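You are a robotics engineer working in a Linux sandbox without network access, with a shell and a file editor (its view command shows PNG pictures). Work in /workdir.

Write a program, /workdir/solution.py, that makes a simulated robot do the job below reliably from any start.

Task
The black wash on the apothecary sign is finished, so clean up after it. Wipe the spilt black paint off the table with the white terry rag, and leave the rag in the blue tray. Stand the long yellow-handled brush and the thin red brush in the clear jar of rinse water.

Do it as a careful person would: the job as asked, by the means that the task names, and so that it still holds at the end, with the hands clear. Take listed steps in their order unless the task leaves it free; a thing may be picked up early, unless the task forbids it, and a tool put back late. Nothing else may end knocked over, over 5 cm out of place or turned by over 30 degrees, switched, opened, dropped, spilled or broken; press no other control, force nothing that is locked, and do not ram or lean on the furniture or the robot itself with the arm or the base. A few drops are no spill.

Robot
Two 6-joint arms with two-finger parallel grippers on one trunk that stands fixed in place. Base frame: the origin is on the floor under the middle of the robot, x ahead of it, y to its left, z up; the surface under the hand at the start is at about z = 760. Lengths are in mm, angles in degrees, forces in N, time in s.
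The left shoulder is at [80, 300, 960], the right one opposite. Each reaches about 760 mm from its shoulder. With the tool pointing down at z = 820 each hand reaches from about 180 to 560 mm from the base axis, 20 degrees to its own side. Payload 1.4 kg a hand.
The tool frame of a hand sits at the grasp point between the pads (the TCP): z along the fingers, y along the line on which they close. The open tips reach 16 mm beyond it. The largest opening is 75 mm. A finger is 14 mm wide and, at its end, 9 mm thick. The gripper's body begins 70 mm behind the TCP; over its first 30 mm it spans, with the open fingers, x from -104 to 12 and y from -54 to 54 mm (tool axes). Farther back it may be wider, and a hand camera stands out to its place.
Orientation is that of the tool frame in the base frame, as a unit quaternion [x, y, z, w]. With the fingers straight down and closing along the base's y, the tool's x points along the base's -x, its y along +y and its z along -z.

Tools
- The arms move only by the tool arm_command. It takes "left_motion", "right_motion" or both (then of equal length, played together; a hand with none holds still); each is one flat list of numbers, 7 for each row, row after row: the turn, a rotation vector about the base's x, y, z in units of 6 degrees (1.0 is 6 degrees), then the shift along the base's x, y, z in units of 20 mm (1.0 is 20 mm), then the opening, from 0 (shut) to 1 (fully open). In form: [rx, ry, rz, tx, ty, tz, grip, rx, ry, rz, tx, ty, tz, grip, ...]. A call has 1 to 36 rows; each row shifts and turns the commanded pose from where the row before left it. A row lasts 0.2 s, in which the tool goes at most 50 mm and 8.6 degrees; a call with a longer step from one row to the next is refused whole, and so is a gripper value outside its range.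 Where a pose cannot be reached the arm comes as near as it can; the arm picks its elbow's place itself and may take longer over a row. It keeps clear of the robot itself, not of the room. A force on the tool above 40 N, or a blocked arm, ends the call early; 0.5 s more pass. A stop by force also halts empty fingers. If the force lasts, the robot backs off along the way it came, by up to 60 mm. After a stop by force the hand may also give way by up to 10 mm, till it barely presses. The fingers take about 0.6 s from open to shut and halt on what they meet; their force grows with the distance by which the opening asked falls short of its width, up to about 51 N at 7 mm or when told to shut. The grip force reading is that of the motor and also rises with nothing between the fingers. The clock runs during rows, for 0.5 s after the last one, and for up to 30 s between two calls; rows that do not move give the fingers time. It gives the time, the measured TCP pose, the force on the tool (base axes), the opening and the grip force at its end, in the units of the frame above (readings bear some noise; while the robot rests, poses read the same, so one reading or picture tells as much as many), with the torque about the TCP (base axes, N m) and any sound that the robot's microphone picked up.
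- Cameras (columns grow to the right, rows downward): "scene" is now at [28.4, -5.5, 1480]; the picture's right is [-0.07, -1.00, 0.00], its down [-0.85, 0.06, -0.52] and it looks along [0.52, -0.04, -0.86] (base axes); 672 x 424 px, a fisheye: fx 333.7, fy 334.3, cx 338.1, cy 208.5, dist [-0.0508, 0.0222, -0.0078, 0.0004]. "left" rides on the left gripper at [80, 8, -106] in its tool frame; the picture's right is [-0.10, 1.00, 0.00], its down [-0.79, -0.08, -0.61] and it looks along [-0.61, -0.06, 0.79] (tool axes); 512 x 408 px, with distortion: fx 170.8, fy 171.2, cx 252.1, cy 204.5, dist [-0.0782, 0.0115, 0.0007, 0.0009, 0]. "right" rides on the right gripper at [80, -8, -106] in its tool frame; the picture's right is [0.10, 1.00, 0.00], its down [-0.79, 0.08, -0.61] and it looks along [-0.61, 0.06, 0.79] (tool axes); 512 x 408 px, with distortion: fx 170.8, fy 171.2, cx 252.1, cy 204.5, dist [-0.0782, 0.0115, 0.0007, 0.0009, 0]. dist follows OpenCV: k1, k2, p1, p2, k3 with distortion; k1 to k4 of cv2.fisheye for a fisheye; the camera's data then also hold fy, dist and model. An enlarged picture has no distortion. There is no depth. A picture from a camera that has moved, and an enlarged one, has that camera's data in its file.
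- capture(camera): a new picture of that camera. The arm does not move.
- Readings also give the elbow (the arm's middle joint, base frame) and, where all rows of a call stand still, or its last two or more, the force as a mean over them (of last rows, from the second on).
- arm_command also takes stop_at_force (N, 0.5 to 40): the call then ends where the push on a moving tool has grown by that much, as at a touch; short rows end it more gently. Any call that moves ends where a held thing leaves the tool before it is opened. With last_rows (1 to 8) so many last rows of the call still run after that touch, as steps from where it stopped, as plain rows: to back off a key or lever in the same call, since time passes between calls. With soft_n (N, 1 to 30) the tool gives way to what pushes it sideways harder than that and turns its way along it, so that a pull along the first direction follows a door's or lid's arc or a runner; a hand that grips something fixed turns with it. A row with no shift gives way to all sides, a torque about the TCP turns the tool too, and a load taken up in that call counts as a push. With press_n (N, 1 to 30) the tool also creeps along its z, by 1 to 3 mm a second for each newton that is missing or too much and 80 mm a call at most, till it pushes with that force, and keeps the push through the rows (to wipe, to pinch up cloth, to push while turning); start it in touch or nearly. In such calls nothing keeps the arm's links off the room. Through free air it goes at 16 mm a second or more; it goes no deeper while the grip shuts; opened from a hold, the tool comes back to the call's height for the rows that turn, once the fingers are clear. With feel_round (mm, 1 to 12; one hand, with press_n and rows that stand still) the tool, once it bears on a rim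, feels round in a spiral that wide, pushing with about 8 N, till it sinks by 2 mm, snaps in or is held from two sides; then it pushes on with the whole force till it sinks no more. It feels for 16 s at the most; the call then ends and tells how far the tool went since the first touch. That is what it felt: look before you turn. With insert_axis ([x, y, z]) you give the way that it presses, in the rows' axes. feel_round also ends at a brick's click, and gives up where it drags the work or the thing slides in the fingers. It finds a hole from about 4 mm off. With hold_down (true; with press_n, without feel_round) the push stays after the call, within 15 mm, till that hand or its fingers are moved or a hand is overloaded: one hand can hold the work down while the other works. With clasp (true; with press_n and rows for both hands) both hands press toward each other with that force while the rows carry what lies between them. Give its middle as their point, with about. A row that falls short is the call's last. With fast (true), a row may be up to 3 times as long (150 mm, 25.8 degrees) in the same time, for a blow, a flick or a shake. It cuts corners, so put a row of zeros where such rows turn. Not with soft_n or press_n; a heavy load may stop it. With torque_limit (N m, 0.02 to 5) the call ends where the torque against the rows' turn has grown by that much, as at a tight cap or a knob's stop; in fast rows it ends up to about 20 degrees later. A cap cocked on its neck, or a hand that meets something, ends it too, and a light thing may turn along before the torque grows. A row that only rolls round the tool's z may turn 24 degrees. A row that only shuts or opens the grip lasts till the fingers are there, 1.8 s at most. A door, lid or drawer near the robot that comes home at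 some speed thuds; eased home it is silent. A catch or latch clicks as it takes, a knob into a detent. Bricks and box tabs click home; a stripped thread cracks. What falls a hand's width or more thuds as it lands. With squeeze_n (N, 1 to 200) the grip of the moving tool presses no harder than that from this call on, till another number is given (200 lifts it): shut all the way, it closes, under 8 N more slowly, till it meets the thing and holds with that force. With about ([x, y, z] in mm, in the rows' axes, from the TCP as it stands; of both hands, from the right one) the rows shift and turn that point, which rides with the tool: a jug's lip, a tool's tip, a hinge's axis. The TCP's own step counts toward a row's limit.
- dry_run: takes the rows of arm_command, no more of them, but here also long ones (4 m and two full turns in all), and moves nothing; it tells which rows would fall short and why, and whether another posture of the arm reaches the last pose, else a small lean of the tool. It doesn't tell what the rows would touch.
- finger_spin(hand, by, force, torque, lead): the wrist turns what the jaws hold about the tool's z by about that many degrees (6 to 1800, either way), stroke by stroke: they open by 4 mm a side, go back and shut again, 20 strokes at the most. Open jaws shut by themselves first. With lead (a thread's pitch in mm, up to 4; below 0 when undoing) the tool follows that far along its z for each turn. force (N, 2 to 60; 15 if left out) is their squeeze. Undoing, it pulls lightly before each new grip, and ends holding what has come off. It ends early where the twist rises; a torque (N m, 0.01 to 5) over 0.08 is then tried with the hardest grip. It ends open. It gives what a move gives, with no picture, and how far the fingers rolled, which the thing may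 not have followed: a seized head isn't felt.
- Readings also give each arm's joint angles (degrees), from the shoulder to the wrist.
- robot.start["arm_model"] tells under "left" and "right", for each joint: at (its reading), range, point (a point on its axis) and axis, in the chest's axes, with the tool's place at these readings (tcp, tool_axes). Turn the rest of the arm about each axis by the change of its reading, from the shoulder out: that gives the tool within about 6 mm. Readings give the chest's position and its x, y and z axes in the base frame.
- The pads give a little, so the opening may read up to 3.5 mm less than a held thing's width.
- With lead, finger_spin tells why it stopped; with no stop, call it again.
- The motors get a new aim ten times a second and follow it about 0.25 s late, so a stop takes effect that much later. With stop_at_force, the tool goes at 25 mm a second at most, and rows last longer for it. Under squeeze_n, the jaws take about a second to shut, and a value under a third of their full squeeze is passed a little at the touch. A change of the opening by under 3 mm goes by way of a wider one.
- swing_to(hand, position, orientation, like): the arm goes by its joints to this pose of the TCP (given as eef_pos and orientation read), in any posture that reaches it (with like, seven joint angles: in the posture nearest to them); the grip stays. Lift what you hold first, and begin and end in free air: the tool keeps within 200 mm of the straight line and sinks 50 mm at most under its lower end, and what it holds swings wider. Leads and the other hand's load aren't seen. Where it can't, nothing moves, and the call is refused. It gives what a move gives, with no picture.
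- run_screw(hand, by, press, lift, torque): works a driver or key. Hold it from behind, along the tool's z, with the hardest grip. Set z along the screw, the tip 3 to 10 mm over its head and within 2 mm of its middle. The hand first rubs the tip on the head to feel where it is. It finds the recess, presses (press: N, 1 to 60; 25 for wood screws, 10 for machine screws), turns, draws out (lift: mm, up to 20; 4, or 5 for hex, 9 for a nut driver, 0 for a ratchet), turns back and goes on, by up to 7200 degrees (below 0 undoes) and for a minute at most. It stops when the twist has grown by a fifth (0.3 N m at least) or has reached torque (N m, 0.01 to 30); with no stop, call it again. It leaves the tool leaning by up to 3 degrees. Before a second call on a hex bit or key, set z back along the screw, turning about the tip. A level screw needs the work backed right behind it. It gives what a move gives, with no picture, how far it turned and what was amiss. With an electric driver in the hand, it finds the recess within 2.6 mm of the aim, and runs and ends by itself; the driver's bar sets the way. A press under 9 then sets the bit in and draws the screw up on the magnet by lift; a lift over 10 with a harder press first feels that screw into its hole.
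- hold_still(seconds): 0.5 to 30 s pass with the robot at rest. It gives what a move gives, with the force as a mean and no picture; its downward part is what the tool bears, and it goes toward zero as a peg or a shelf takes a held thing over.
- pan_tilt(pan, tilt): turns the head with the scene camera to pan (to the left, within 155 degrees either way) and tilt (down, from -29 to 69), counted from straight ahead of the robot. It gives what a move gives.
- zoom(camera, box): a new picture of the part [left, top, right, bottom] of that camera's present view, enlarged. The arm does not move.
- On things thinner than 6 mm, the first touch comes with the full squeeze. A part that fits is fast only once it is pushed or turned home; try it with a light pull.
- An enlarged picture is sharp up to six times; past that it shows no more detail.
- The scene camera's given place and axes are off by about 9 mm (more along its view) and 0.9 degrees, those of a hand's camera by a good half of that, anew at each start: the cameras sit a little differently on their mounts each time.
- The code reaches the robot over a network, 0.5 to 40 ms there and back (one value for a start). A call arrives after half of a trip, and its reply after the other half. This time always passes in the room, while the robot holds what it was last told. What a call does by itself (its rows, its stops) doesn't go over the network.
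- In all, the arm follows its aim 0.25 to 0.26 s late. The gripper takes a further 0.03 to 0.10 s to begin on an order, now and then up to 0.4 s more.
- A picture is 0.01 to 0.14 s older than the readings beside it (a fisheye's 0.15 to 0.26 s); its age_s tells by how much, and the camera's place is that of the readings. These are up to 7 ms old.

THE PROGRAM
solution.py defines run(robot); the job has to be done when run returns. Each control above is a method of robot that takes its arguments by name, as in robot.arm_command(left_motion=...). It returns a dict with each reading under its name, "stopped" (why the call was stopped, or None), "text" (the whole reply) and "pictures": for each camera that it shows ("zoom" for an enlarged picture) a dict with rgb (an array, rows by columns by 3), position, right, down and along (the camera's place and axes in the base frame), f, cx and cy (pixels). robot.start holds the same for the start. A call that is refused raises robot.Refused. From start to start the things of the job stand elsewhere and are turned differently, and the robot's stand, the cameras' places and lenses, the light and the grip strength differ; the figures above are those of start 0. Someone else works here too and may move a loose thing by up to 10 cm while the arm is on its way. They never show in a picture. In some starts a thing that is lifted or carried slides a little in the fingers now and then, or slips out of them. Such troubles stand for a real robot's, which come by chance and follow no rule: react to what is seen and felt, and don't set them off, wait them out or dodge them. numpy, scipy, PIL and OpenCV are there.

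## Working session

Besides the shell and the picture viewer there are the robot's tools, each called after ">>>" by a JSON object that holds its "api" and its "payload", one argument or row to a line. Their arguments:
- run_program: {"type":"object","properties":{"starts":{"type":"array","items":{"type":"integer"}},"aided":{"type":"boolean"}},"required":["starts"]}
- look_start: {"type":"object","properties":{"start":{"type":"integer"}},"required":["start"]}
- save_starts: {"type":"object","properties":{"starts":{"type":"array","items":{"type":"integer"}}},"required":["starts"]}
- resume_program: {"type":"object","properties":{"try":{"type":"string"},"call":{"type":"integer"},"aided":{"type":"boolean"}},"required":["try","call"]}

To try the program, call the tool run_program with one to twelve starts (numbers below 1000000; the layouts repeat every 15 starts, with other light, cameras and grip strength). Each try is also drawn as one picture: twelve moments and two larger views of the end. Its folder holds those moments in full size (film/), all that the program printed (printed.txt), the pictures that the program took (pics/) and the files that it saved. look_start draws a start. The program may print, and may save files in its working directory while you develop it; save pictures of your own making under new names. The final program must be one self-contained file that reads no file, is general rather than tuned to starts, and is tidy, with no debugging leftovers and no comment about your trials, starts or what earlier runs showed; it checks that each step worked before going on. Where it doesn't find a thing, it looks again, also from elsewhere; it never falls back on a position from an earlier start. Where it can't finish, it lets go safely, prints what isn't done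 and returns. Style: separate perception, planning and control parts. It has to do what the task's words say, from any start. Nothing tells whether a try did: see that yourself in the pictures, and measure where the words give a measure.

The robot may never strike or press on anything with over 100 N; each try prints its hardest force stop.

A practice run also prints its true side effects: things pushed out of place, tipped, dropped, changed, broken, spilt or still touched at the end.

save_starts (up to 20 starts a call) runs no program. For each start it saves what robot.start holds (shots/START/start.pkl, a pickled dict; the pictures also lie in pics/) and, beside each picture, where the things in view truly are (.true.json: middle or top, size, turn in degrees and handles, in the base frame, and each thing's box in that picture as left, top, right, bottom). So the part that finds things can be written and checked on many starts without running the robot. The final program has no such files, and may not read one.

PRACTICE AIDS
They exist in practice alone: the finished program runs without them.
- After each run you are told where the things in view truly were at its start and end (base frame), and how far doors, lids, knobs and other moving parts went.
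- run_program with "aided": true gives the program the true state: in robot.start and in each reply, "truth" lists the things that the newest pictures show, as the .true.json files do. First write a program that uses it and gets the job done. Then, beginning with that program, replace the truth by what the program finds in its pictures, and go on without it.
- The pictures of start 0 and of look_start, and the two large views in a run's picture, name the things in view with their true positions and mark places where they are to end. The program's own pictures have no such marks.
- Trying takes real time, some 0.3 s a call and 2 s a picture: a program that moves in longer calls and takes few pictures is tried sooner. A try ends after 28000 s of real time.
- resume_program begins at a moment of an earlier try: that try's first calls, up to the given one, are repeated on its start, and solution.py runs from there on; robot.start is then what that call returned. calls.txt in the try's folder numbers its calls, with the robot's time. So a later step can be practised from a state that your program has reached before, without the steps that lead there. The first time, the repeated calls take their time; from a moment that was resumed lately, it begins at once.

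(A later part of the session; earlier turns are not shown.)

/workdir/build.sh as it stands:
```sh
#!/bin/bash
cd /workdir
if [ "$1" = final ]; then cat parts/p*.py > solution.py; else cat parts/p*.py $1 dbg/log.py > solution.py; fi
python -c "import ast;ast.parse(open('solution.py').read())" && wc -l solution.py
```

>>> {"api": "run_program", "payload": {
  "starts": [120,121,122,123,124,125,126,127,128,129,133,134],
  "aided": true
}}

```text
start 120: the program ran to its end; ended at 230 s after 170 calls; force stops 0; side effects: none; picture: runs/037_start120/film.png
truly, at the start (base frame, mm): terry rag middle [607.0, 130.0, 769.0]; sorting tray top [278.0, -61.0, 762.0], turned -169.0 degrees; flat paint brush middle [538.0, -296.0, 767.0], turned 63.0 degrees; water jar middle [353.0, -240.0, 825.0], turned -42.0 degrees; detail brush middle [387.0, 251.0, 763.0], turned -78.0 degrees; tube cap middle [577.0, -325.0, 784.0], turned 92.0 degrees; pearl grey paint tube middle [660.0, -323.0, 773.0], turned 92.0 degrees; tube cap middle [498.0, 442.0, 784.0], turned 93.0 degrees; lamp black paint tube middle [581.0, 446.0, 773.0], turned 93.0 degrees; tube cap middle [503.0, 545.0, 784.0], turned 87.0 degrees; apothecary sign middle [686.0, -111.0, 766.0], turned -90.0 degrees; felt sheet middle [711.0, -117.0, 761.0]; antique gold paint tube middle [586.0, 540.0, 773.0], turned 87.0 degrees; dragonfly middle [800.0, -301.0, 762.0], turned -89.0 degrees; tube cap middle [493.0, 613.0, 784.0], turned 92.0 degrees; sorting tray middle [278.0, -61.0, 772.0], turned -166.0 degrees
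truly, at the end (base frame, mm): terry rag middle [271.0, -66.0, 778.0]; sorting tray top [278.0, -61.0, 762.0], turned -170.0 degrees; flat paint brush middle [398.0, -227.0, 906.0], turned -164.0 degrees; water jar middle [353.0, -240.0, 825.0], turned -42.0 degrees; detail brush middle [361.0, -230.0, 852.0], turned 149.0 degrees; tube cap middle [493.0, 613.0, 784.0], turned 92.0 degrees; tube cap middle [503.0, 545.0, 784.0], turned 87.0 degrees; tube cap middle [498.0, 700.0, 784.0], turned 90.0 degrees; tube cap middle [498.0, 442.0, 784.0], turned 93.0 degrees
Looking again: the fingers missed the red brush
All done.
clock 229.7 calls 170

start 121: the program ran to its end; ended at 210 s after 150 calls; force stops 0; side effects: none; picture: runs/037_start121/film.png
truly, at the start (base frame, mm): terry rag middle [657.0, 130.0, 769.0]; sorting tray top [346.0, -37.0, 762.0], turned 100.0 degrees; flat paint brush middle [588.0, -296.0, 767.0], turned 63.0 degrees; water jar middle [436.0, -308.0, 825.0], turned -92.0 degrees; detail brush middle [362.0, 163.0, 763.0], turned 148.0 degrees; tube cap middle [548.0, 442.0, 784.0], turned 93.0 degrees; lamp black paint tube middle [631.0, 446.0, 773.0], turned 93.0 degrees; sorting tray middle [346.0, -37.0, 772.0], turned 103.0 degrees; tube cap middle [553.0, 545.0, 784.0], turned 87.0 degrees; tube cap middle [627.0, -325.0, 784.0], turned 92.0 degrees; antique gold paint tube middle [636.0, 540.0, 773.0], turned 87.0 degrees; tube cap middle [543.0, 613.0, 784.0], turned 92.0 degrees; copper paint tube middle [626.0, 617.0, 773.0], turned 92.0 degrees; pearl grey paint tube middle [710.0, -323.0, 773.0], turned 92.0 degrees; tube cap middle [548.0, 700.0, 784.0], turned 90.0 degrees; paint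 palette middle [793.0, 162.0, 766.0], turned -90.0 degrees
truly, at the end (base frame, mm): terry rag middle [328.0, -40.0, 779.0]; sorting tray top [346.0, -37.0, 762.0], turned 100.0 degrees; flat paint brush middle [484.0, -300.0, 908.0], turned -179.0 degrees; water jar middle [436.0, -308.0, 825.0], turned -92.0 degrees; detail brush middle [458.0, -289.0, 849.0], turned 168.0 degrees
truly, parts that move: dryer dial turns from 0 (shut) to 120 (open) degrees: 0 at the start, 0 to 0 on the way, 0 at the end
All done.
clock 209.7 calls 150

start 122: the program ran to its end; ended at 271 s after 201 calls; force stops 0; side effects: none; picture: runs/037_start122/film.png
truly, at the start (base frame, mm): terry rag middle [607.0, 130.0, 769.0]; sorting tray top [290.0, -84.0, 762.0], turned 86.0 degrees; flat paint brush middle [538.0, -296.0, 767.0], turned 63.0 degrees; water jar middle [430.0, -210.0, 825.0], turned -90.0 degrees; detail brush middle [333.0, 161.0, 763.0], turned -46.0 degrees; tube cap middle [498.0, 442.0, 784.0], turned 93.0 degrees; sorting tray middle [290.0, -84.0, 772.0], turned 89.0 degrees; lamp black paint tube middle [581.0, 446.0, 773.0], turned 93.0 degrees; tube cap middle [503.0, 545.0, 784.0], turned 87.0 degrees; tube cap middle [577.0, -325.0, 784.0], turned 92.0 degrees; antique gold paint tube middle [586.0, 540.0, 773.0], turned 87.0 degrees; tube cap middle [493.0, 613.0, 784.0], turned 92.0 degrees; pearl grey paint tube middle [660.0, -323.0, 773.0], turned 92.0 degrees; copper paint tube middle [576.0, 617.0, 773.0], turned 92.0 degrees; paint palette middle [743.0, 162.0, 766.0], turned -90.0 degrees; felt scrap middle [790.0, 287.0, 772.0]
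truly, at the end (base frame, mm): terry rag middle [295.0, -68.0, 782.0]; sorting tray top [290.0, -84.0, 762.0], turned 86.0 degrees; flat paint brush middle [462.0, -178.0, 905.0], turned -133.0 degrees; water jar middle [430.0, -210.0, 825.0], turned -90.0 degrees; detail brush middle [457.0, -203.0, 849.0], turned -116.0 degrees
truly, parts that move: dryer dial turns from 0 (shut) to 120 (open) degrees: 0 at the start, 0 to 0 on the way, 0 at the end
Looking again: the jar has moved
All done.
clock 271.0 calls 201

start 123: the program ran to its end; ended at 245 s after 180 calls; force stops 0; side effects: none; picture: runs/037_start123/film.png
truly, at the start (base frame, mm): terry rag middle [408.0, 521.0, 769.0]; sorting tray top [330.0, 125.0, 762.0], turned 122.0 degrees; flat paint brush middle [661.0, 171.0, 767.0], turned 108.0 degrees; water jar middle [559.0, 41.0, 825.0], turned -38.0 degrees; detail brush middle [238.0, 433.0, 763.0], turned -126.0 degrees; sorting tray middle [330.0, 125.0, 772.0], turned 125.0 degrees; apothecary sign middle [634.0, 407.0, 766.0], turned -45.0 degrees; felt sheet middle [656.0, 420.0, 761.0]; tube cap middle [708.0, 178.0, 784.0], turned 137.0 degrees; paint palette middle [481.0, 640.0, 766.0], turned -45.0 degrees; pearl grey paint tube middle [766.0, 238.0, 773.0], turned 137.0 degrees; lattice medallion middle [654.0, 649.0, 762.0], turned -45.0 degrees
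truly, at the end (base frame, mm): terry rag middle [353.0, 110.0, 785.0]; sorting tray top [330.0, 125.0, 762.0], turned 122.0 degrees; flat paint brush middle [579.0, 0.0, 905.0], turned 118.0 degrees; water jar middle [559.0, 41.0, 825.0], turned -38.0 degrees; detail brush middle [581.0, 24.0, 849.0], turned 101.0 degrees; tube cap middle [111.0, 665.0, 784.0], turned 138.0 degrees; tube cap middle [41.0, 741.0, 784.0], turned 132.0 degrees; lamp black paint tube middle [166.0, 726.0, 773.0], turned 138.0 degrees; antique gold paint tube middle [103.0, 796.0, 773.0], turned 132.0 degrees; tube cap middle [-14.0, 782.0, 784.0], turned 137.0 degrees; copper paint tube middle [42.0, 843.0, 773.0], turned 137.0 degrees; tube cap middle [-72.0, 847.0, 784.0], turned 135.0 degrees; olive green paint tube middle [-14.0, 906.0, 773.0], turned 135.0 degrees; felt scrap middle [427.0, 761.0, 772.0]; paint palette middle [481.0, 640.0, 766.0], turned -45.0 degrees
All done.
clock 245.0 calls 180

start 124: the program ran to its end; ended at 219 s after 153 calls; force stops 0; side effects: none; picture: runs/037_start124/film.png
truly, at the start (base frame, mm): terry rag middle [607.0, 230.0, 769.0]; sorting tray top [293.0, -51.0, 762.0], turned -29.0 degrees; flat paint brush middle [538.0, -196.0, 767.0], turned 63.0 degrees; water jar middle [372.0, -231.0, 825.0], turned 63.0 degrees; detail brush middle [305.0, 203.0, 763.0], turned 88.0 degrees; tube cap middle [577.0, -225.0, 784.0], turned 92.0 degrees; pearl grey paint tube middle [660.0, -223.0, 773.0], turned 92.0 degrees; tube cap middle [498.0, 542.0, 784.0], turned 93.0 degrees; lamp black paint tube middle [581.0, 546.0, 773.0], turned 93.0 degrees; dragonfly middle [800.0, -201.0, 762.0], turned -89.0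 degrees; sorting tray middle [293.0, -51.0, 772.0], turned -26.0 degrees; apothecary sign middle [686.0, -11.0, 766.0], turned -90.0 degrees; paint palette middle [743.0, 262.0, 766.0], turned -90.0 degrees; felt sheet middle [711.0, -17.0, 761.0]; tube cap middle [503.0, 645.0, 784.0], turned 87.0 degrees; plain butterfly middle [867.0, -193.0, 763.0], turned -90.0 degrees
truly, at the end (base frame, mm): terry rag middle [285.0, -26.0, 786.0]; sorting tray top [293.0, -51.0, 762.0], turned -29.0 degrees; flat paint brush middle [363.0, -276.0, 905.0], turned 81.0 degrees; water jar middle [372.0, -231.0, 825.0], turned 63.0 degrees; detail brush middle [385.0, -244.0, 845.0], turned 60.0 degrees
All done.
clock 219.1 calls 153

start 125: the program ran to its end; ended at 201 s after 150 calls; force stops 0; side effects: none; picture: runs/037_start125/film.png
truly, at the start (base frame, mm): terry rag middle [657.0, 80.0, 769.0]; sorting tray top [334.0, -65.0, 762.0], turned -13.0 degrees; flat paint brush middle [588.0, -346.0, 767.0], turned 63.0 degrees; water jar middle [390.0, -244.0, 825.0], turned -4.0 degrees; detail brush middle [485.0, 285.0, 763.0], turned -154.0 degrees; tube cap middle [548.0, 392.0, 784.0], turned 93.0 degrees; sorting tray middle [334.0, -65.0, 772.0], turned -10.0 degrees; lamp black paint tube middle [631.0, 396.0, 773.0], turned 93.0 degrees; tube cap middle [553.0, 495.0, 784.0], turned 87.0 degrees; antique gold paint tube middle [636.0, 490.0, 773.0], turned 87.0 degrees; tube cap middle [543.0, 563.0, 784.0], turned 92.0 degrees; tube cap middle [627.0, -375.0, 784.0], turned 92.0 degrees; copper paint tube middle [626.0, 567.0, 773.0], turned 92.0 degrees; tube cap middle [548.0, 650.0, 784.0], turned 90.0 degrees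; pearl grey paint tube middle [710.0, -373.0, 773.0], turned 92.0 degrees; olive green paint tube middle [631.0, 650.0, 773.0], turned 90.0 degrees
truly, at the end (base frame, mm): terry rag middle [343.0, -62.0, 778.0]; sorting tray top [334.0, -65.0, 762.0], turned -13.0 degrees; flat paint brush middle [437.0, -247.0, 906.0], turned 180.0 degrees; water jar middle [390.0, -244.0, 825.0], turned -4.0 degrees; detail brush middle [379.0, -251.0, 841.0], turned 85.0 degrees
All done.
clock 201.0 calls 150

start 126: the program ran to its end; ended at 225 s after 159 calls; force stops 0; side effects: none; picture: runs/037_start126/film.png
truly, at the start (base frame, mm): terry rag middle [607.0, 130.0, 769.0]; sorting tray top [250.0, -188.0, 762.0], turned -94.0 degrees; flat paint brush middle [538.0, -296.0, 767.0], turned 63.0 degrees; water jar middle [430.0, -210.0, 825.0], turned -90.0 degrees; detail brush middle [303.0, 241.0, 763.0], turned 50.0 degrees; sorting tray middle [250.0, -188.0, 772.0], turned -91.0 degrees; tube cap middle [498.0, 442.0, 784.0], turned 93.0 degrees; lamp black paint tube middle [581.0, 446.0, 773.0], turned 93.0 degrees; tube cap middle [503.0, 545.0, 784.0], turned 87.0 degrees; tube cap middle [577.0, -325.0, 784.0], turned 92.0 degrees; antique gold paint tube middle [586.0, 540.0, 773.0], turned 87.0 degrees; tube cap middle [493.0, 613.0, 784.0], turned 92.0 degrees; pearl grey paint tube middle [660.0, -323.0, 773.0], turned 92.0 degrees; copper paint tube middle [576.0, 617.0, 773.0], turned 92.0 degrees; paint palette middle [743.0, 162.0, 766.0], turned -90.0 degrees; felt scrap middle [790.0, 287.0, 772.0]
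truly, at the end (base frame, mm): terry rag middle [242.0, -189.0, 779.0]; sorting tray top [250.0, -188.0, 762.0], turned -95.0 degrees; flat paint brush middle [477.0, -214.0, 907.0], turned 173.0 degrees; water jar middle [430.0, -210.0, 825.0], turned -90.0 degrees; detail brush middle [414.0, -212.0, 842.0], turned 68.0 degrees; tube cap middle [493.0, 613.0, 784.0], turned 92.0 degrees; tube cap middle [503.0, 545.0, 784.0], turned 87.0 degrees; tube cap middle [498.0, 700.0, 784.0], turned 90.0 degrees
Looking again: the red brush isn't under the hand
All done.
clock 224.8 calls 159

start 127: the program ran to its end; ended at 205 s after 150 calls; force stops 0; side effects: none; picture: runs/037_start127/film.png
truly, at the start (base frame, mm): terry rag middle [657.0, 80.0, 769.0]; sorting tray top [326.0, -97.0, 762.0], turned 176.0 degrees; flat paint brush middle [588.0, -346.0, 767.0], turned 63.0 degrees; water jar middle [371.0, -266.0, 825.0], turned 7.0 degrees; detail brush middle [495.0, 200.0, 763.0], turned 98.0 degrees; tube cap middle [627.0, -375.0, 784.0], turned 92.0 degrees; pearl grey paint tube middle [710.0, -373.0, 773.0], turned 92.0 degrees; lamp black paint tube middle [631.0, 396.0, 773.0], turned 93.0 degrees; tube cap middle [553.0, 495.0, 784.0], turned 87.0 degrees; sorting tray middle [326.0, -97.0, 772.0], turned 179.0 degrees; apothecary sign middle [736.0, -161.0, 766.0], turned -90.0 degrees; antique gold paint tube middle [636.0, 490.0, 773.0], turned 87.0 degrees; tube cap middle [543.0, 563.0, 784.0], turned 92.0 degrees; felt sheet middle [761.0, -167.0, 761.0]; copper paint tube middle [626.0, 567.0, 773.0], turned 92.0 degrees; dragonfly middle [850.0, -351.0, 762.0], turned -89.0 degrees
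truly, at the end (base frame, mm): terry rag middle [333.0, -87.0, 779.0]; sorting tray top [326.0, -97.0, 762.0], turned 176.0 degrees; flat paint brush middle [417.0, -260.0, 905.0], turned -172.0 degrees; water jar middle [371.0, -266.0, 825.0], turned 7.0 degrees; detail brush middle [380.0, -258.0, 853.0], turned 116.0 degrees
All done.
clock 204.6 calls 150

start 128: the program ran to its end; ended at 204 s after 150 calls; force stops 0; side effects: none; picture: runs/037_start128/film.png
truly, at the start (base frame, mm): terry rag middle [657.0, 80.0, 769.0]; sorting tray top [334.0, -43.0, 762.0], turned -8.0 degrees; flat paint brush middle [588.0, -346.0, 767.0], turned 63.0 degrees; water jar middle [480.0, -260.0, 825.0], turned -90.0 degrees; detail brush middle [479.0, 218.0, 763.0], turned 138.0 degrees; tube cap middle [627.0, -375.0, 784.0], turned 92.0 degrees; lamp black paint tube middle [631.0, 396.0, 773.0], turned 93.0 degrees; tube cap middle [553.0, 495.0, 784.0], turned 87.0 degrees; sorting tray middle [334.0, -43.0, 772.0], turned -5.0 degrees; tube cap middle [543.0, 563.0, 784.0], turned 92.0 degrees; antique gold paint tube middle [636.0, 490.0, 773.0], turned 87.0 degrees; pearl grey paint tube middle [710.0, -373.0, 773.0], turned 92.0 degrees; copper paint tube middle [626.0, 567.0, 773.0], turned 92.0 degrees; apothecary sign middle [736.0, -161.0, 766.0], turned -90.0 degrees; tube cap middle [548.0, 650.0, 784.0], turned 90.0 degrees; felt sheet middle [761.0, -167.0, 761.0]
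truly, at the end (base frame, mm): terry rag middle [310.0, -39.0, 777.0]; sorting tray top [334.0, -43.0, 762.0], turned -8.0 degrees; flat paint brush middle [463.0, -303.0, 905.0], turned 73.0 degrees; water jar middle [480.0, -260.0, 825.0], turned -90.0 degrees; detail brush middle [503.0, -276.0, 850.0], turned 135.0 degrees
All done.
clock 203.6 calls 150

start 129: the program ran to its end; ended at 211 s after 145 calls; force stops 0; side effects: none; picture: runs/037_start129/film.png
truly, at the start (base frame, mm): terry rag middle [607.0, 130.0, 769.0]; sorting tray top [266.0, -242.0, 762.0], turned 92.0 degrees; flat paint brush middle [538.0, -296.0, 767.0], turned 63.0 degrees; water jar middle [430.0, -210.0, 825.0], turned -90.0 degrees; detail brush middle [291.0, 155.0, 763.0], turned 151.0 degrees; sorting tray middle [266.0, -242.0, 772.0], turned 95.0 degrees; tube cap middle [498.0, 442.0, 784.0], turned 93.0 degrees; lamp black paint tube middle [581.0, 446.0, 773.0], turned 93.0 degrees; tube cap middle [503.0, 545.0, 784.0], turned 87.0 degrees; tube cap middle [577.0, -325.0, 784.0], turned 92.0 degrees; antique gold paint tube middle [586.0, 540.0, 773.0], turned 87.0 degrees; tube cap middle [493.0, 613.0, 784.0], turned 92.0 degrees; pearl grey paint tube middle [660.0, -323.0, 773.0], turned 92.0 degrees; copper paint tube middle [576.0, 617.0, 773.0], turned 92.0 degrees; paint palette middle [743.0, 162.0, 766.0], turned -90.0 degrees; felt scrap middle [790.0, 287.0, 772.0]
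truly, at the end (base frame, mm): terry rag middle [266.0, -246.0, 780.0]; sorting tray top [266.0, -242.0, 762.0], turned 92.0 degrees; flat paint brush middle [473.0, -193.0, 905.0], turned -156.0 degrees; water jar middle [430.0, -210.0, 825.0], turned -90.0 degrees; detail brush middle [461.0, -215.0, 850.0], turned -130.0 degrees; sorting tray middle [266.0, -242.0, 772.0], turned 95.0 degrees; tube cap middle [493.0, 613.0, 784.0], turned 92.0 degrees
All done.
clock 210.7 calls 145

start 133: the program ran to its end; ended at 210 s after 146 calls; force stops 0; side effects: none; picture: runs/037_start133/film.png
truly, at the start (base frame, mm): terry rag middle [657.0, 30.0, 769.0]; sorting tray top [323.0, -186.0, 762.0], turned 87.0 degrees; flat paint brush middle [588.0, -396.0, 767.0], turned 63.0 degrees; water jar middle [480.0, -310.0, 825.0], turned -90.0 degrees; detail brush middle [426.0, 15.0, 763.0], turned -157.0 degrees; sorting tray middle [323.0, -186.0, 772.0], turned 90.0 degrees; tube cap middle [548.0, 342.0, 784.0], turned 93.0 degrees; tube cap middle [553.0, 445.0, 784.0], turned 87.0 degrees; lamp black paint tube middle [631.0, 346.0, 773.0], turned 93.0 degrees; tube cap middle [543.0, 513.0, 784.0], turned 92.0 degrees; tube cap middle [627.0, -425.0, 784.0], turned 92.0 degrees; antique gold paint tube middle [636.0, 440.0, 773.0], turned 87.0 degrees; copper paint tube middle [626.0, 517.0, 773.0], turned 92.0 degrees; pearl grey paint tube middle [710.0, -423.0, 773.0], turned 92.0 degrees; tube cap middle [548.0, 600.0, 784.0], turned 90.0 degrees; apothecary sign middle [736.0, -211.0, 766.0], turned -90.0 degrees
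truly, at the end (base frame, mm): terry rag middle [333.0, -203.0, 786.0]; sorting tray top [323.0, -186.0, 762.0], turned 86.0 degrees; flat paint brush middle [526.0, -320.0, 906.0], turned 172.0 degrees; water jar middle [480.0, -310.0, 825.0], turned -90.0 degrees; detail brush middle [484.0, -301.0, 840.0], turned -83.0 degrees
truly, parts that move: dryer dial turns from 0 (shut) to 120 (open) degrees: 0 at the start, 0 to 0 on the way, 0 at the end
All done.
clock 210.3 calls 146

start 134: the program ran to its end; ended at 204 s after 146 calls; force stops 0; side effects: none; picture: runs/037_start134/film.png
truly, at the start (base frame, mm): terry rag middle [657.0, 80.0, 769.0]; sorting tray top [325.0, -87.0, 762.0], turned 54.0 degrees; flat paint brush middle [588.0, -346.0, 767.0], turned 63.0 degrees; water jar middle [480.0, -260.0, 825.0], turned -90.0 degrees; detail brush middle [472.0, 192.0, 763.0], turned 74.0 degrees; sorting tray middle [325.0, -87.0, 772.0], turned 57.0 degrees; tube cap middle [627.0, -375.0, 784.0], turned 92.0 degrees; lamp black paint tube middle [631.0, 396.0, 773.0], turned 93.0 degrees; tube cap middle [553.0, 495.0, 784.0], turned 87.0 degrees; antique gold paint tube middle [636.0, 490.0, 773.0], turned 87.0 degrees; tube cap middle [543.0, 563.0, 784.0], turned 92.0 degrees; pearl grey paint tube middle [710.0, -373.0, 773.0], turned 92.0 degrees; copper paint tube middle [626.0, 567.0, 773.0], turned 92.0 degrees; apothecary sign middle [736.0, -161.0, 766.0], turned -90.0 degrees; tube cap middle [548.0, 650.0, 784.0], turned 90.0 degrees; felt sheet middle [761.0, -167.0, 761.0]
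truly, at the end (base frame, mm): terry rag middle [349.0, -88.0, 783.0]; sorting tray top [325.0, -87.0, 762.0], turned 54.0 degrees; flat paint brush middle [527.0, -255.0, 907.0], turned -178.0 degrees; water jar middle [480.0, -260.0, 825.0], turned -90.0 degrees; detail brush middle [509.0, -247.0, 852.0], turned 179.0 degrees
truly, parts that move: dryer dial turns from 0 (shut) to 120 (open) degrees: 0 at the start, 0 to 0 on the way, 0 at the end
All done.
clock 203.7 calls 146
```

```bash
cd /workdir && cat t25.py | head -30; cat t20.py | head -20; python t35.py 'runs/037_*' | sed -E 's/zaxis.*lag/lag/' | cut -c1-150; for s in 122 126; do grep -B9 '^!!' runs/037_start$s/log.txt | head -11 | sed -E 's/ +/ /g' | cut -c1-200; done
```

```text
from dev import *
import re
ims=[]
for d in sorted(sum((glob.glob(a) for a in sys.argv[1:]),[])):
    zooms=sorted(glob.glob(d+'/pics/*_zoom.png'), key=lambda f:int(os.path.basename(f).split('_')[0]))
    k=-1; last=None; sp=None
    for l in open(d+'/log.txt'):
        if re.match(r'\s+#\d+ zoom',l): k+=1
        m=re.search(r'find_spill -> Patch\(\[([^\]]*)\]',l)
        if m and sp is None: sp=np.array(m.group(1).split(),float); ks=k
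        if 'find_residue' in l: last=k
    if last is None: continue
    spill=find_spill([pic(z) for z in zooms[ks-2:ks]],WORK_MIDDLE,WORK_HALF,None)
    P=pic(zooms[last]); c=Chart([P],sp,100,1.0)
    im=gray(c.smooth(c.shade,1)-np.median(c.shade),-0.15,0.1)
    if spill is not None:
        e=flip(c.near(spill.points,2).astype(np.uint8)); im[(cv2.dilate(e,disc(1))-e)>0]=(255,120,120)
        r=find_residue(P,spill)
        if r is not None: im[flip(c.near(r.points,0.5))]=(0,255,0)
    cv2.putText(im,d[5:],(3,12),0,0.4,(255,0,255),1); ims.append(im)
tile(ims,6)
# crops of the tray at the end of runs
from dev import *
import re
ims=[]
for d in sys.argv[1:]:
    L=open(d+'/log.txt').read()
    m=re.findall(r'find_tray -> \[\[([^\]]*)\]',L)[-1]; t=np.array(m.split(),float)
    zs=sorted(glob.glob(d+'/pics/*_zoom.png'), key=lambda f:int(os.path.basename(f).split('_')[0]))[-3:-1]
    best=max((pic(z) for z in zs), key=lambda P:-np.abs(P.project(t)-P.size/2).max())
    u,v=best.project(t+15*UP).astype(int); r=int(best.focal[0]/best.depth(t)*130)
    im=np.array(Image.fromarray(best.rgb).crop((u-r,v-r,u+r,v+r)).resize((300,300),Image.LANCZOS))
    cv2.putText(im,d[5:],(3,14),0,0.5,(255,0,255),1); ims.append(im)
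tile(ims,4)
037_start120 y r cost  0.47 z 973 gaps brush  99(# 0) jar  70(#17) lag [-0.  2.  2.] jarerr [ 5. -5.] c-jar [ 11.   2. 190.] | tilt 0 moved 0 y 0 
037_start120 r l cost  0.88 z 942 gaps brush  27(# 4) jar  42(# 0) lag [-1. -2.  7.] jarerr [-1.  4.] c-jar [  8.   7. 106.] | tilt 0 moved 0 y 1 
037_start121 y r cost  0.43 z 990 gaps brush  99(# 0) jar  88(# 1) lag [0. 0. 1.] jarerr [ 9. 24.] c-jar [ 15.   6. 189.] | tilt 0 moved 0 y 0 
037_start121 r l cost  1.26 z 929 gaps brush  25(# 0) jar  29(# 4) lag [2. 1. 3.] jarerr [ 3. 11.] c-jar [  7.  27. 112.] | tilt 0 moved 0 y 1 
037_start122 y r cost  0.43 z 960 gaps brush  99(# 0) jar  58(#17) lag [ 3.  4. 11.] jarerr [-3. -1.] c-jar [ 25.  -3. 169.] | tilt 0 moved 0 y 0 
037_start122 r r cost  0.46 z 923 gaps brush  31(# 9) jar  22(# 1) lag [1. 2. 1.] jarerr [ 5. -9.] c-jar [ 19. -11. 103.] | tilt 0 moved 0 y 1 
037_start123 y l cost  0.36 z 944 gaps brush  99(# 0) jar  40(#17) lag [-1. -0.  7.] jarerr [4. 5.] c-jar [ 14. -12. 176.] | tilt 0 moved 0 y 0 
037_start123 r l cost  0.77 z 918 gaps brush  27(# 8) jar  20(# 0) lag [0. 1. 7.] jarerr [4. 5.] c-jar [ 15.   0. 107.] | tilt 0 moved 0 y 0 
037_start124 y r cost  1.18 z 963 gaps brush  99(# 0) jar  27(# 6) lag [-0. -1.  2.] jarerr [12. -7.] c-jar [ 16.  -7. 178.] | tilt 0 moved 0 y 0 
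037_start124 r l cost  0.40 z 931 gaps brush  45(# 1) jar  32(# 1) lag [-3.  3.  9.] jarerr [-6.  3.] c-jar [  5.  -5. 129.] | tilt 0 moved 0 y 1 
037_start125 y r cost  0.47 z 961 gaps brush  99(# 0) jar  54(#17) lag [1. 0. 1.] jarerr [-2. -8.] c-jar [ 22.  -7. 176.] | tilt 0 moved 0 y 0 
037_start125 r l cost  1.55 z 929 gaps brush  25(# 2) jar  28(# 4) lag [-2. -3.  5.] jarerr [8. 2.] c-jar [  7.   1. 107.] | tilt 0 moved 0 y 1 
037_start126 y r cost  0.45 z 980 gaps brush  99(# 0) jar  72(#17) lag [ 1. -0.  1.] jarerr [ 19. -10.] c-jar [ 16.   0. 180.] | tilt 0 moved 0 y 0 
037_start126 r l cost  0.67 z 935 gaps brush  33(# 0) jar  37(# 0) lag [-2. -3.  8.] jarerr [-2. -2.] c-jar [  3.   8. 112.] | tilt 0 moved 0 y 0 
037_start127 y r cost  0.38 z 965 gaps brush  99(# 0) jar  60(#17) lag [0. 0. 1.] jarerr [1. 1.] c-jar [ 17.   1. 180.] | tilt 0 moved 0 y 0 
037_start127 r l cost  0.99 z 930 gaps brush  19(# 4) jar  30(# 0) lag [-1. -1.  8.] jarerr [3. 5.] c-jar [  8.  10. 105.] | tilt 0 moved 0 y 0 
037_start128 y r cost  0.41 z 958 gaps brush  99(# 0) jar  56(# 1) lag [ 0. -0.  5.] jarerr [  1. -16.] c-jar [  7.  -7. 169.] | tilt 0 moved 0 y 0 
037_start128 r l cost  1.03 z 919 gaps brush  38(# 1) jar  19(#11) lag [-1. -1.  9.] jarerr [-1.  0.] c-jar [ 12.  -4. 114.] | tilt 0 moved 0 y 0 
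037_start129 y r cost  0.47 z 981 gaps brush  99(# 0) jar  63(#17) lag [2. 1. 2.] jarerr [4. 1.] c-jar [ 29.  -1. 168.] | tilt 0 moved 0 y 0 
037_start129 r r cost  1.22 z 914 gaps brush  30(# 8) jar  16(# 1) lag [2. 1. 1.] jarerr [10. -8.] c-jar [ 20. -15.  97.] | tilt 0 moved 0 y 1 
037_start133 y r cost  0.49 z 964 gaps brush  99(# 0) jar  50(#17) lag [ 3.  2. 11.] jarerr [ -4. -18.] c-jar [ 30. -10. 168.] | tilt 0 moved 0 y 0 
037_start133 r l cost  2.12 z 919 gaps brush  31(# 0) jar  15(# 4) lag [0. 2. 8.] jarerr [ 8. -8.] c-jar [ 22.   6. 115.] | tilt 0 moved 0 y 0 
037_start134 y r cost  0.38 z 960 gaps brush  99(# 0) jar  59(# 1) lag [1. 1. 2.] jarerr [-14.  18.] c-jar [ 13.   8. 187.] | tilt 0 moved 0 y 0 
037_start134 r l cost  1.34 z 948 gaps brush  31(# 0) jar  46(# 4) lag [0. 2. 7.] jarerr [ 6. 17.] c-jar [ 28.  19. 111.] | tilt 0 moved 0 y 2 
 find_lying_brush red brush -> Stick(tip [487.5 -1.8 763. ] dir [ 88.9 -45.7 0. ] az -27 scale 1.02 match 0.98)
== put_in_jar red brush
 plan_brush red brush Stick(tip [487.5 -1.8 763. ] dir [ 88.9 -45.7 0. ] az -27 scale 1.02 match 0.98) -> [Move(right cost 0.08 p [356.5 65.5 775.8] q [ 59.8 53.9 75.6 50. -10. -93.1]), None]
== take_brush red brush Move(right cost 0.08 p [356.5 65.5 775.8] q [ 59.8 53.9 75.6 50. -10. -93.1])
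 plan_route -> array(3, 6)
 #157 t=218 right travel at [351.5 68.6 833.2] tipz 817.5 lag [ 3.5 -1.3 3.3] [ 0.1 -0.3 -0.4] w 33.6 F [-1.1, -2.8, 0.3]
 #158 capture {'camera': 'scene'}
 has_moved -> False
 has_moved -> True
!! setback in take_brush the jar has moved
!! setback in put_in_jar the jar has moved
== take_brush red brush Move(left cost 0.59 p [260.3 194.5 775.7] q [-31.6 12.8 142.2 28.8 -9.6 97.6])
 plan_route -> array(3, 6)
 truth detail brush {'centre': [363.0, 210.0, 763.0], 'yaw': 39.0, 'tilt': 0, 'foot_top_z': [760.0, 766.0]}
 #114 t=171 left travel at [270.1 199.7 832.1] tipz 816.3 lag [ 2. -0.8 2.2] [ 0.3 -0.6 0.3] w 34.2 F [-0.7, -0.3, 1.1]
 #115 capture {'camera': 'scene'}
 has_moved -> False
 has_moved -> False
 #116 capture {'camera': 'left'}
 find_brush_below red brush Stick(tip [349.9 305.6 763. ] dir [63.1 77.6 0. ] az 51 scale 1.0 match 0.99) -> None
!! setback in take_brush the red brush isn't under the hand
!! setback in put_in_jar the red brush isn't under the hand
```

```bash
cd /workdir && python t25.py 'runs/037_*' && cp view/a.png view/s.png && python t20.py runs/037_* && python - <<'E'
from PIL import Image
a=Image.open('/workdir/view/s.png'); b=Image.open('/workdir/view/a.png')
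m=Image.new('RGB',(max(a.width,b.width),a.height+b.height)); m.paste(a,(0,0)); m.paste(b,(0,a.height)); m.save('/workdir/view/b.png')
E
```

```text
(no output)
```

View /workdir/view/b.png

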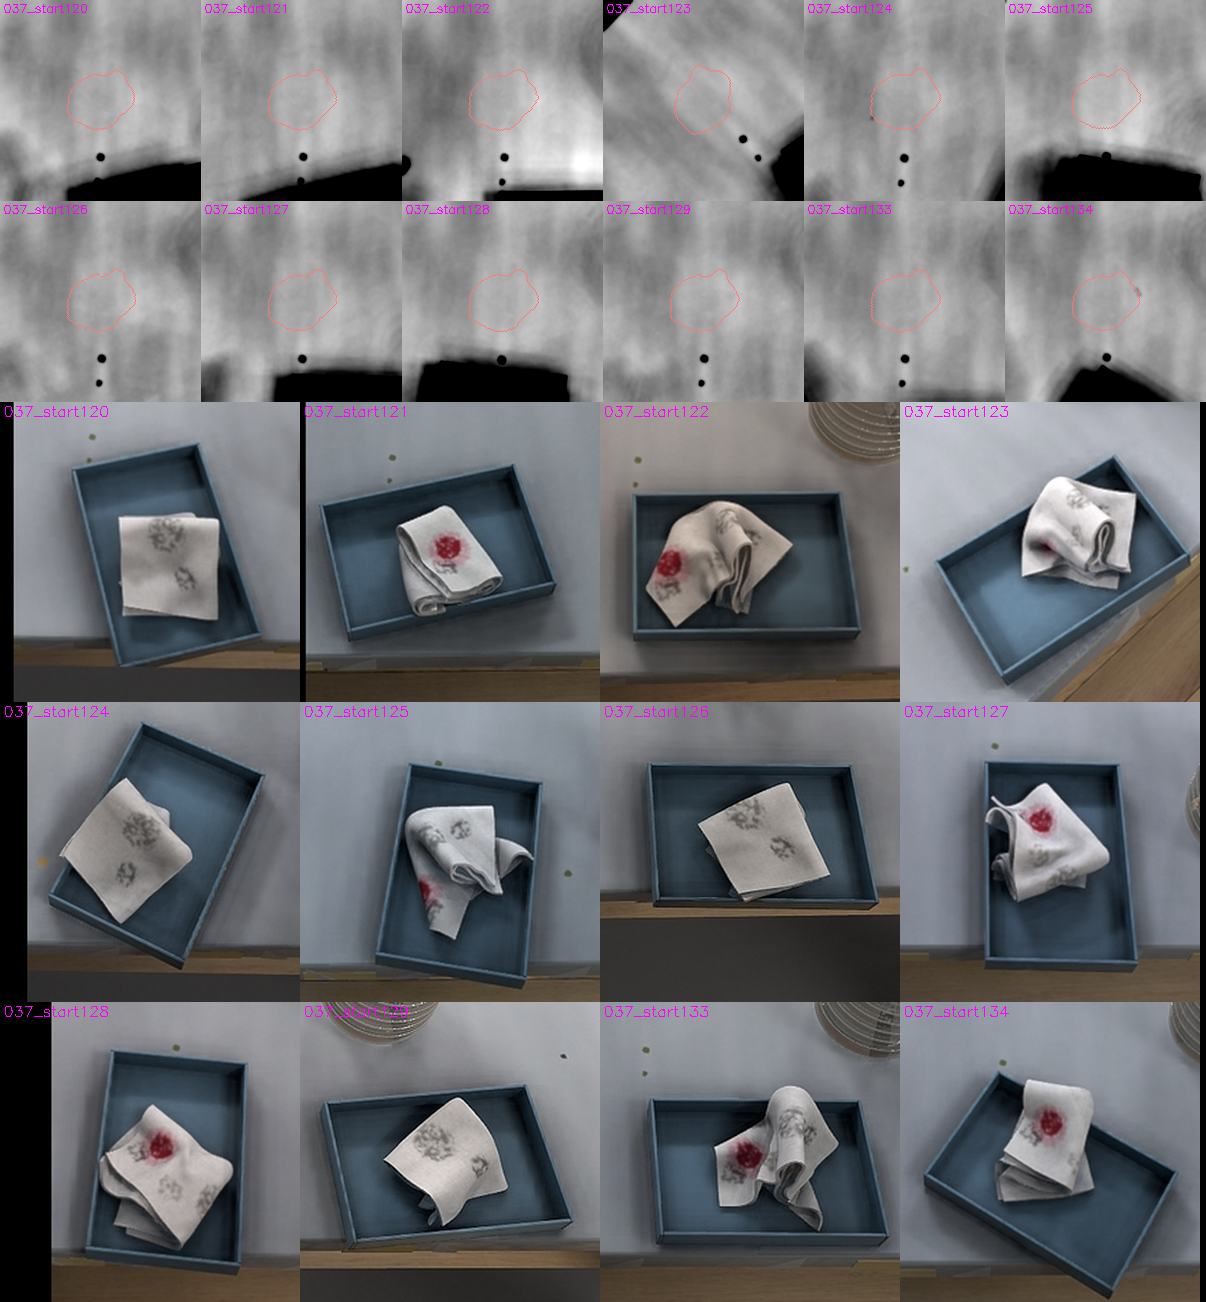

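```bash
cd /workdir && ./build.sh final && cp solution.py final_v5.py && cp -r parts parts_v5 && awk 'length>120{print FNR": "length}' solution.py; python unused.py; grep -c "open(\|truth\|_log" solution.py
```

```text
1796 solution.py
local fit_jar score 496
local fit_jar score 498
def run 1791
0
```

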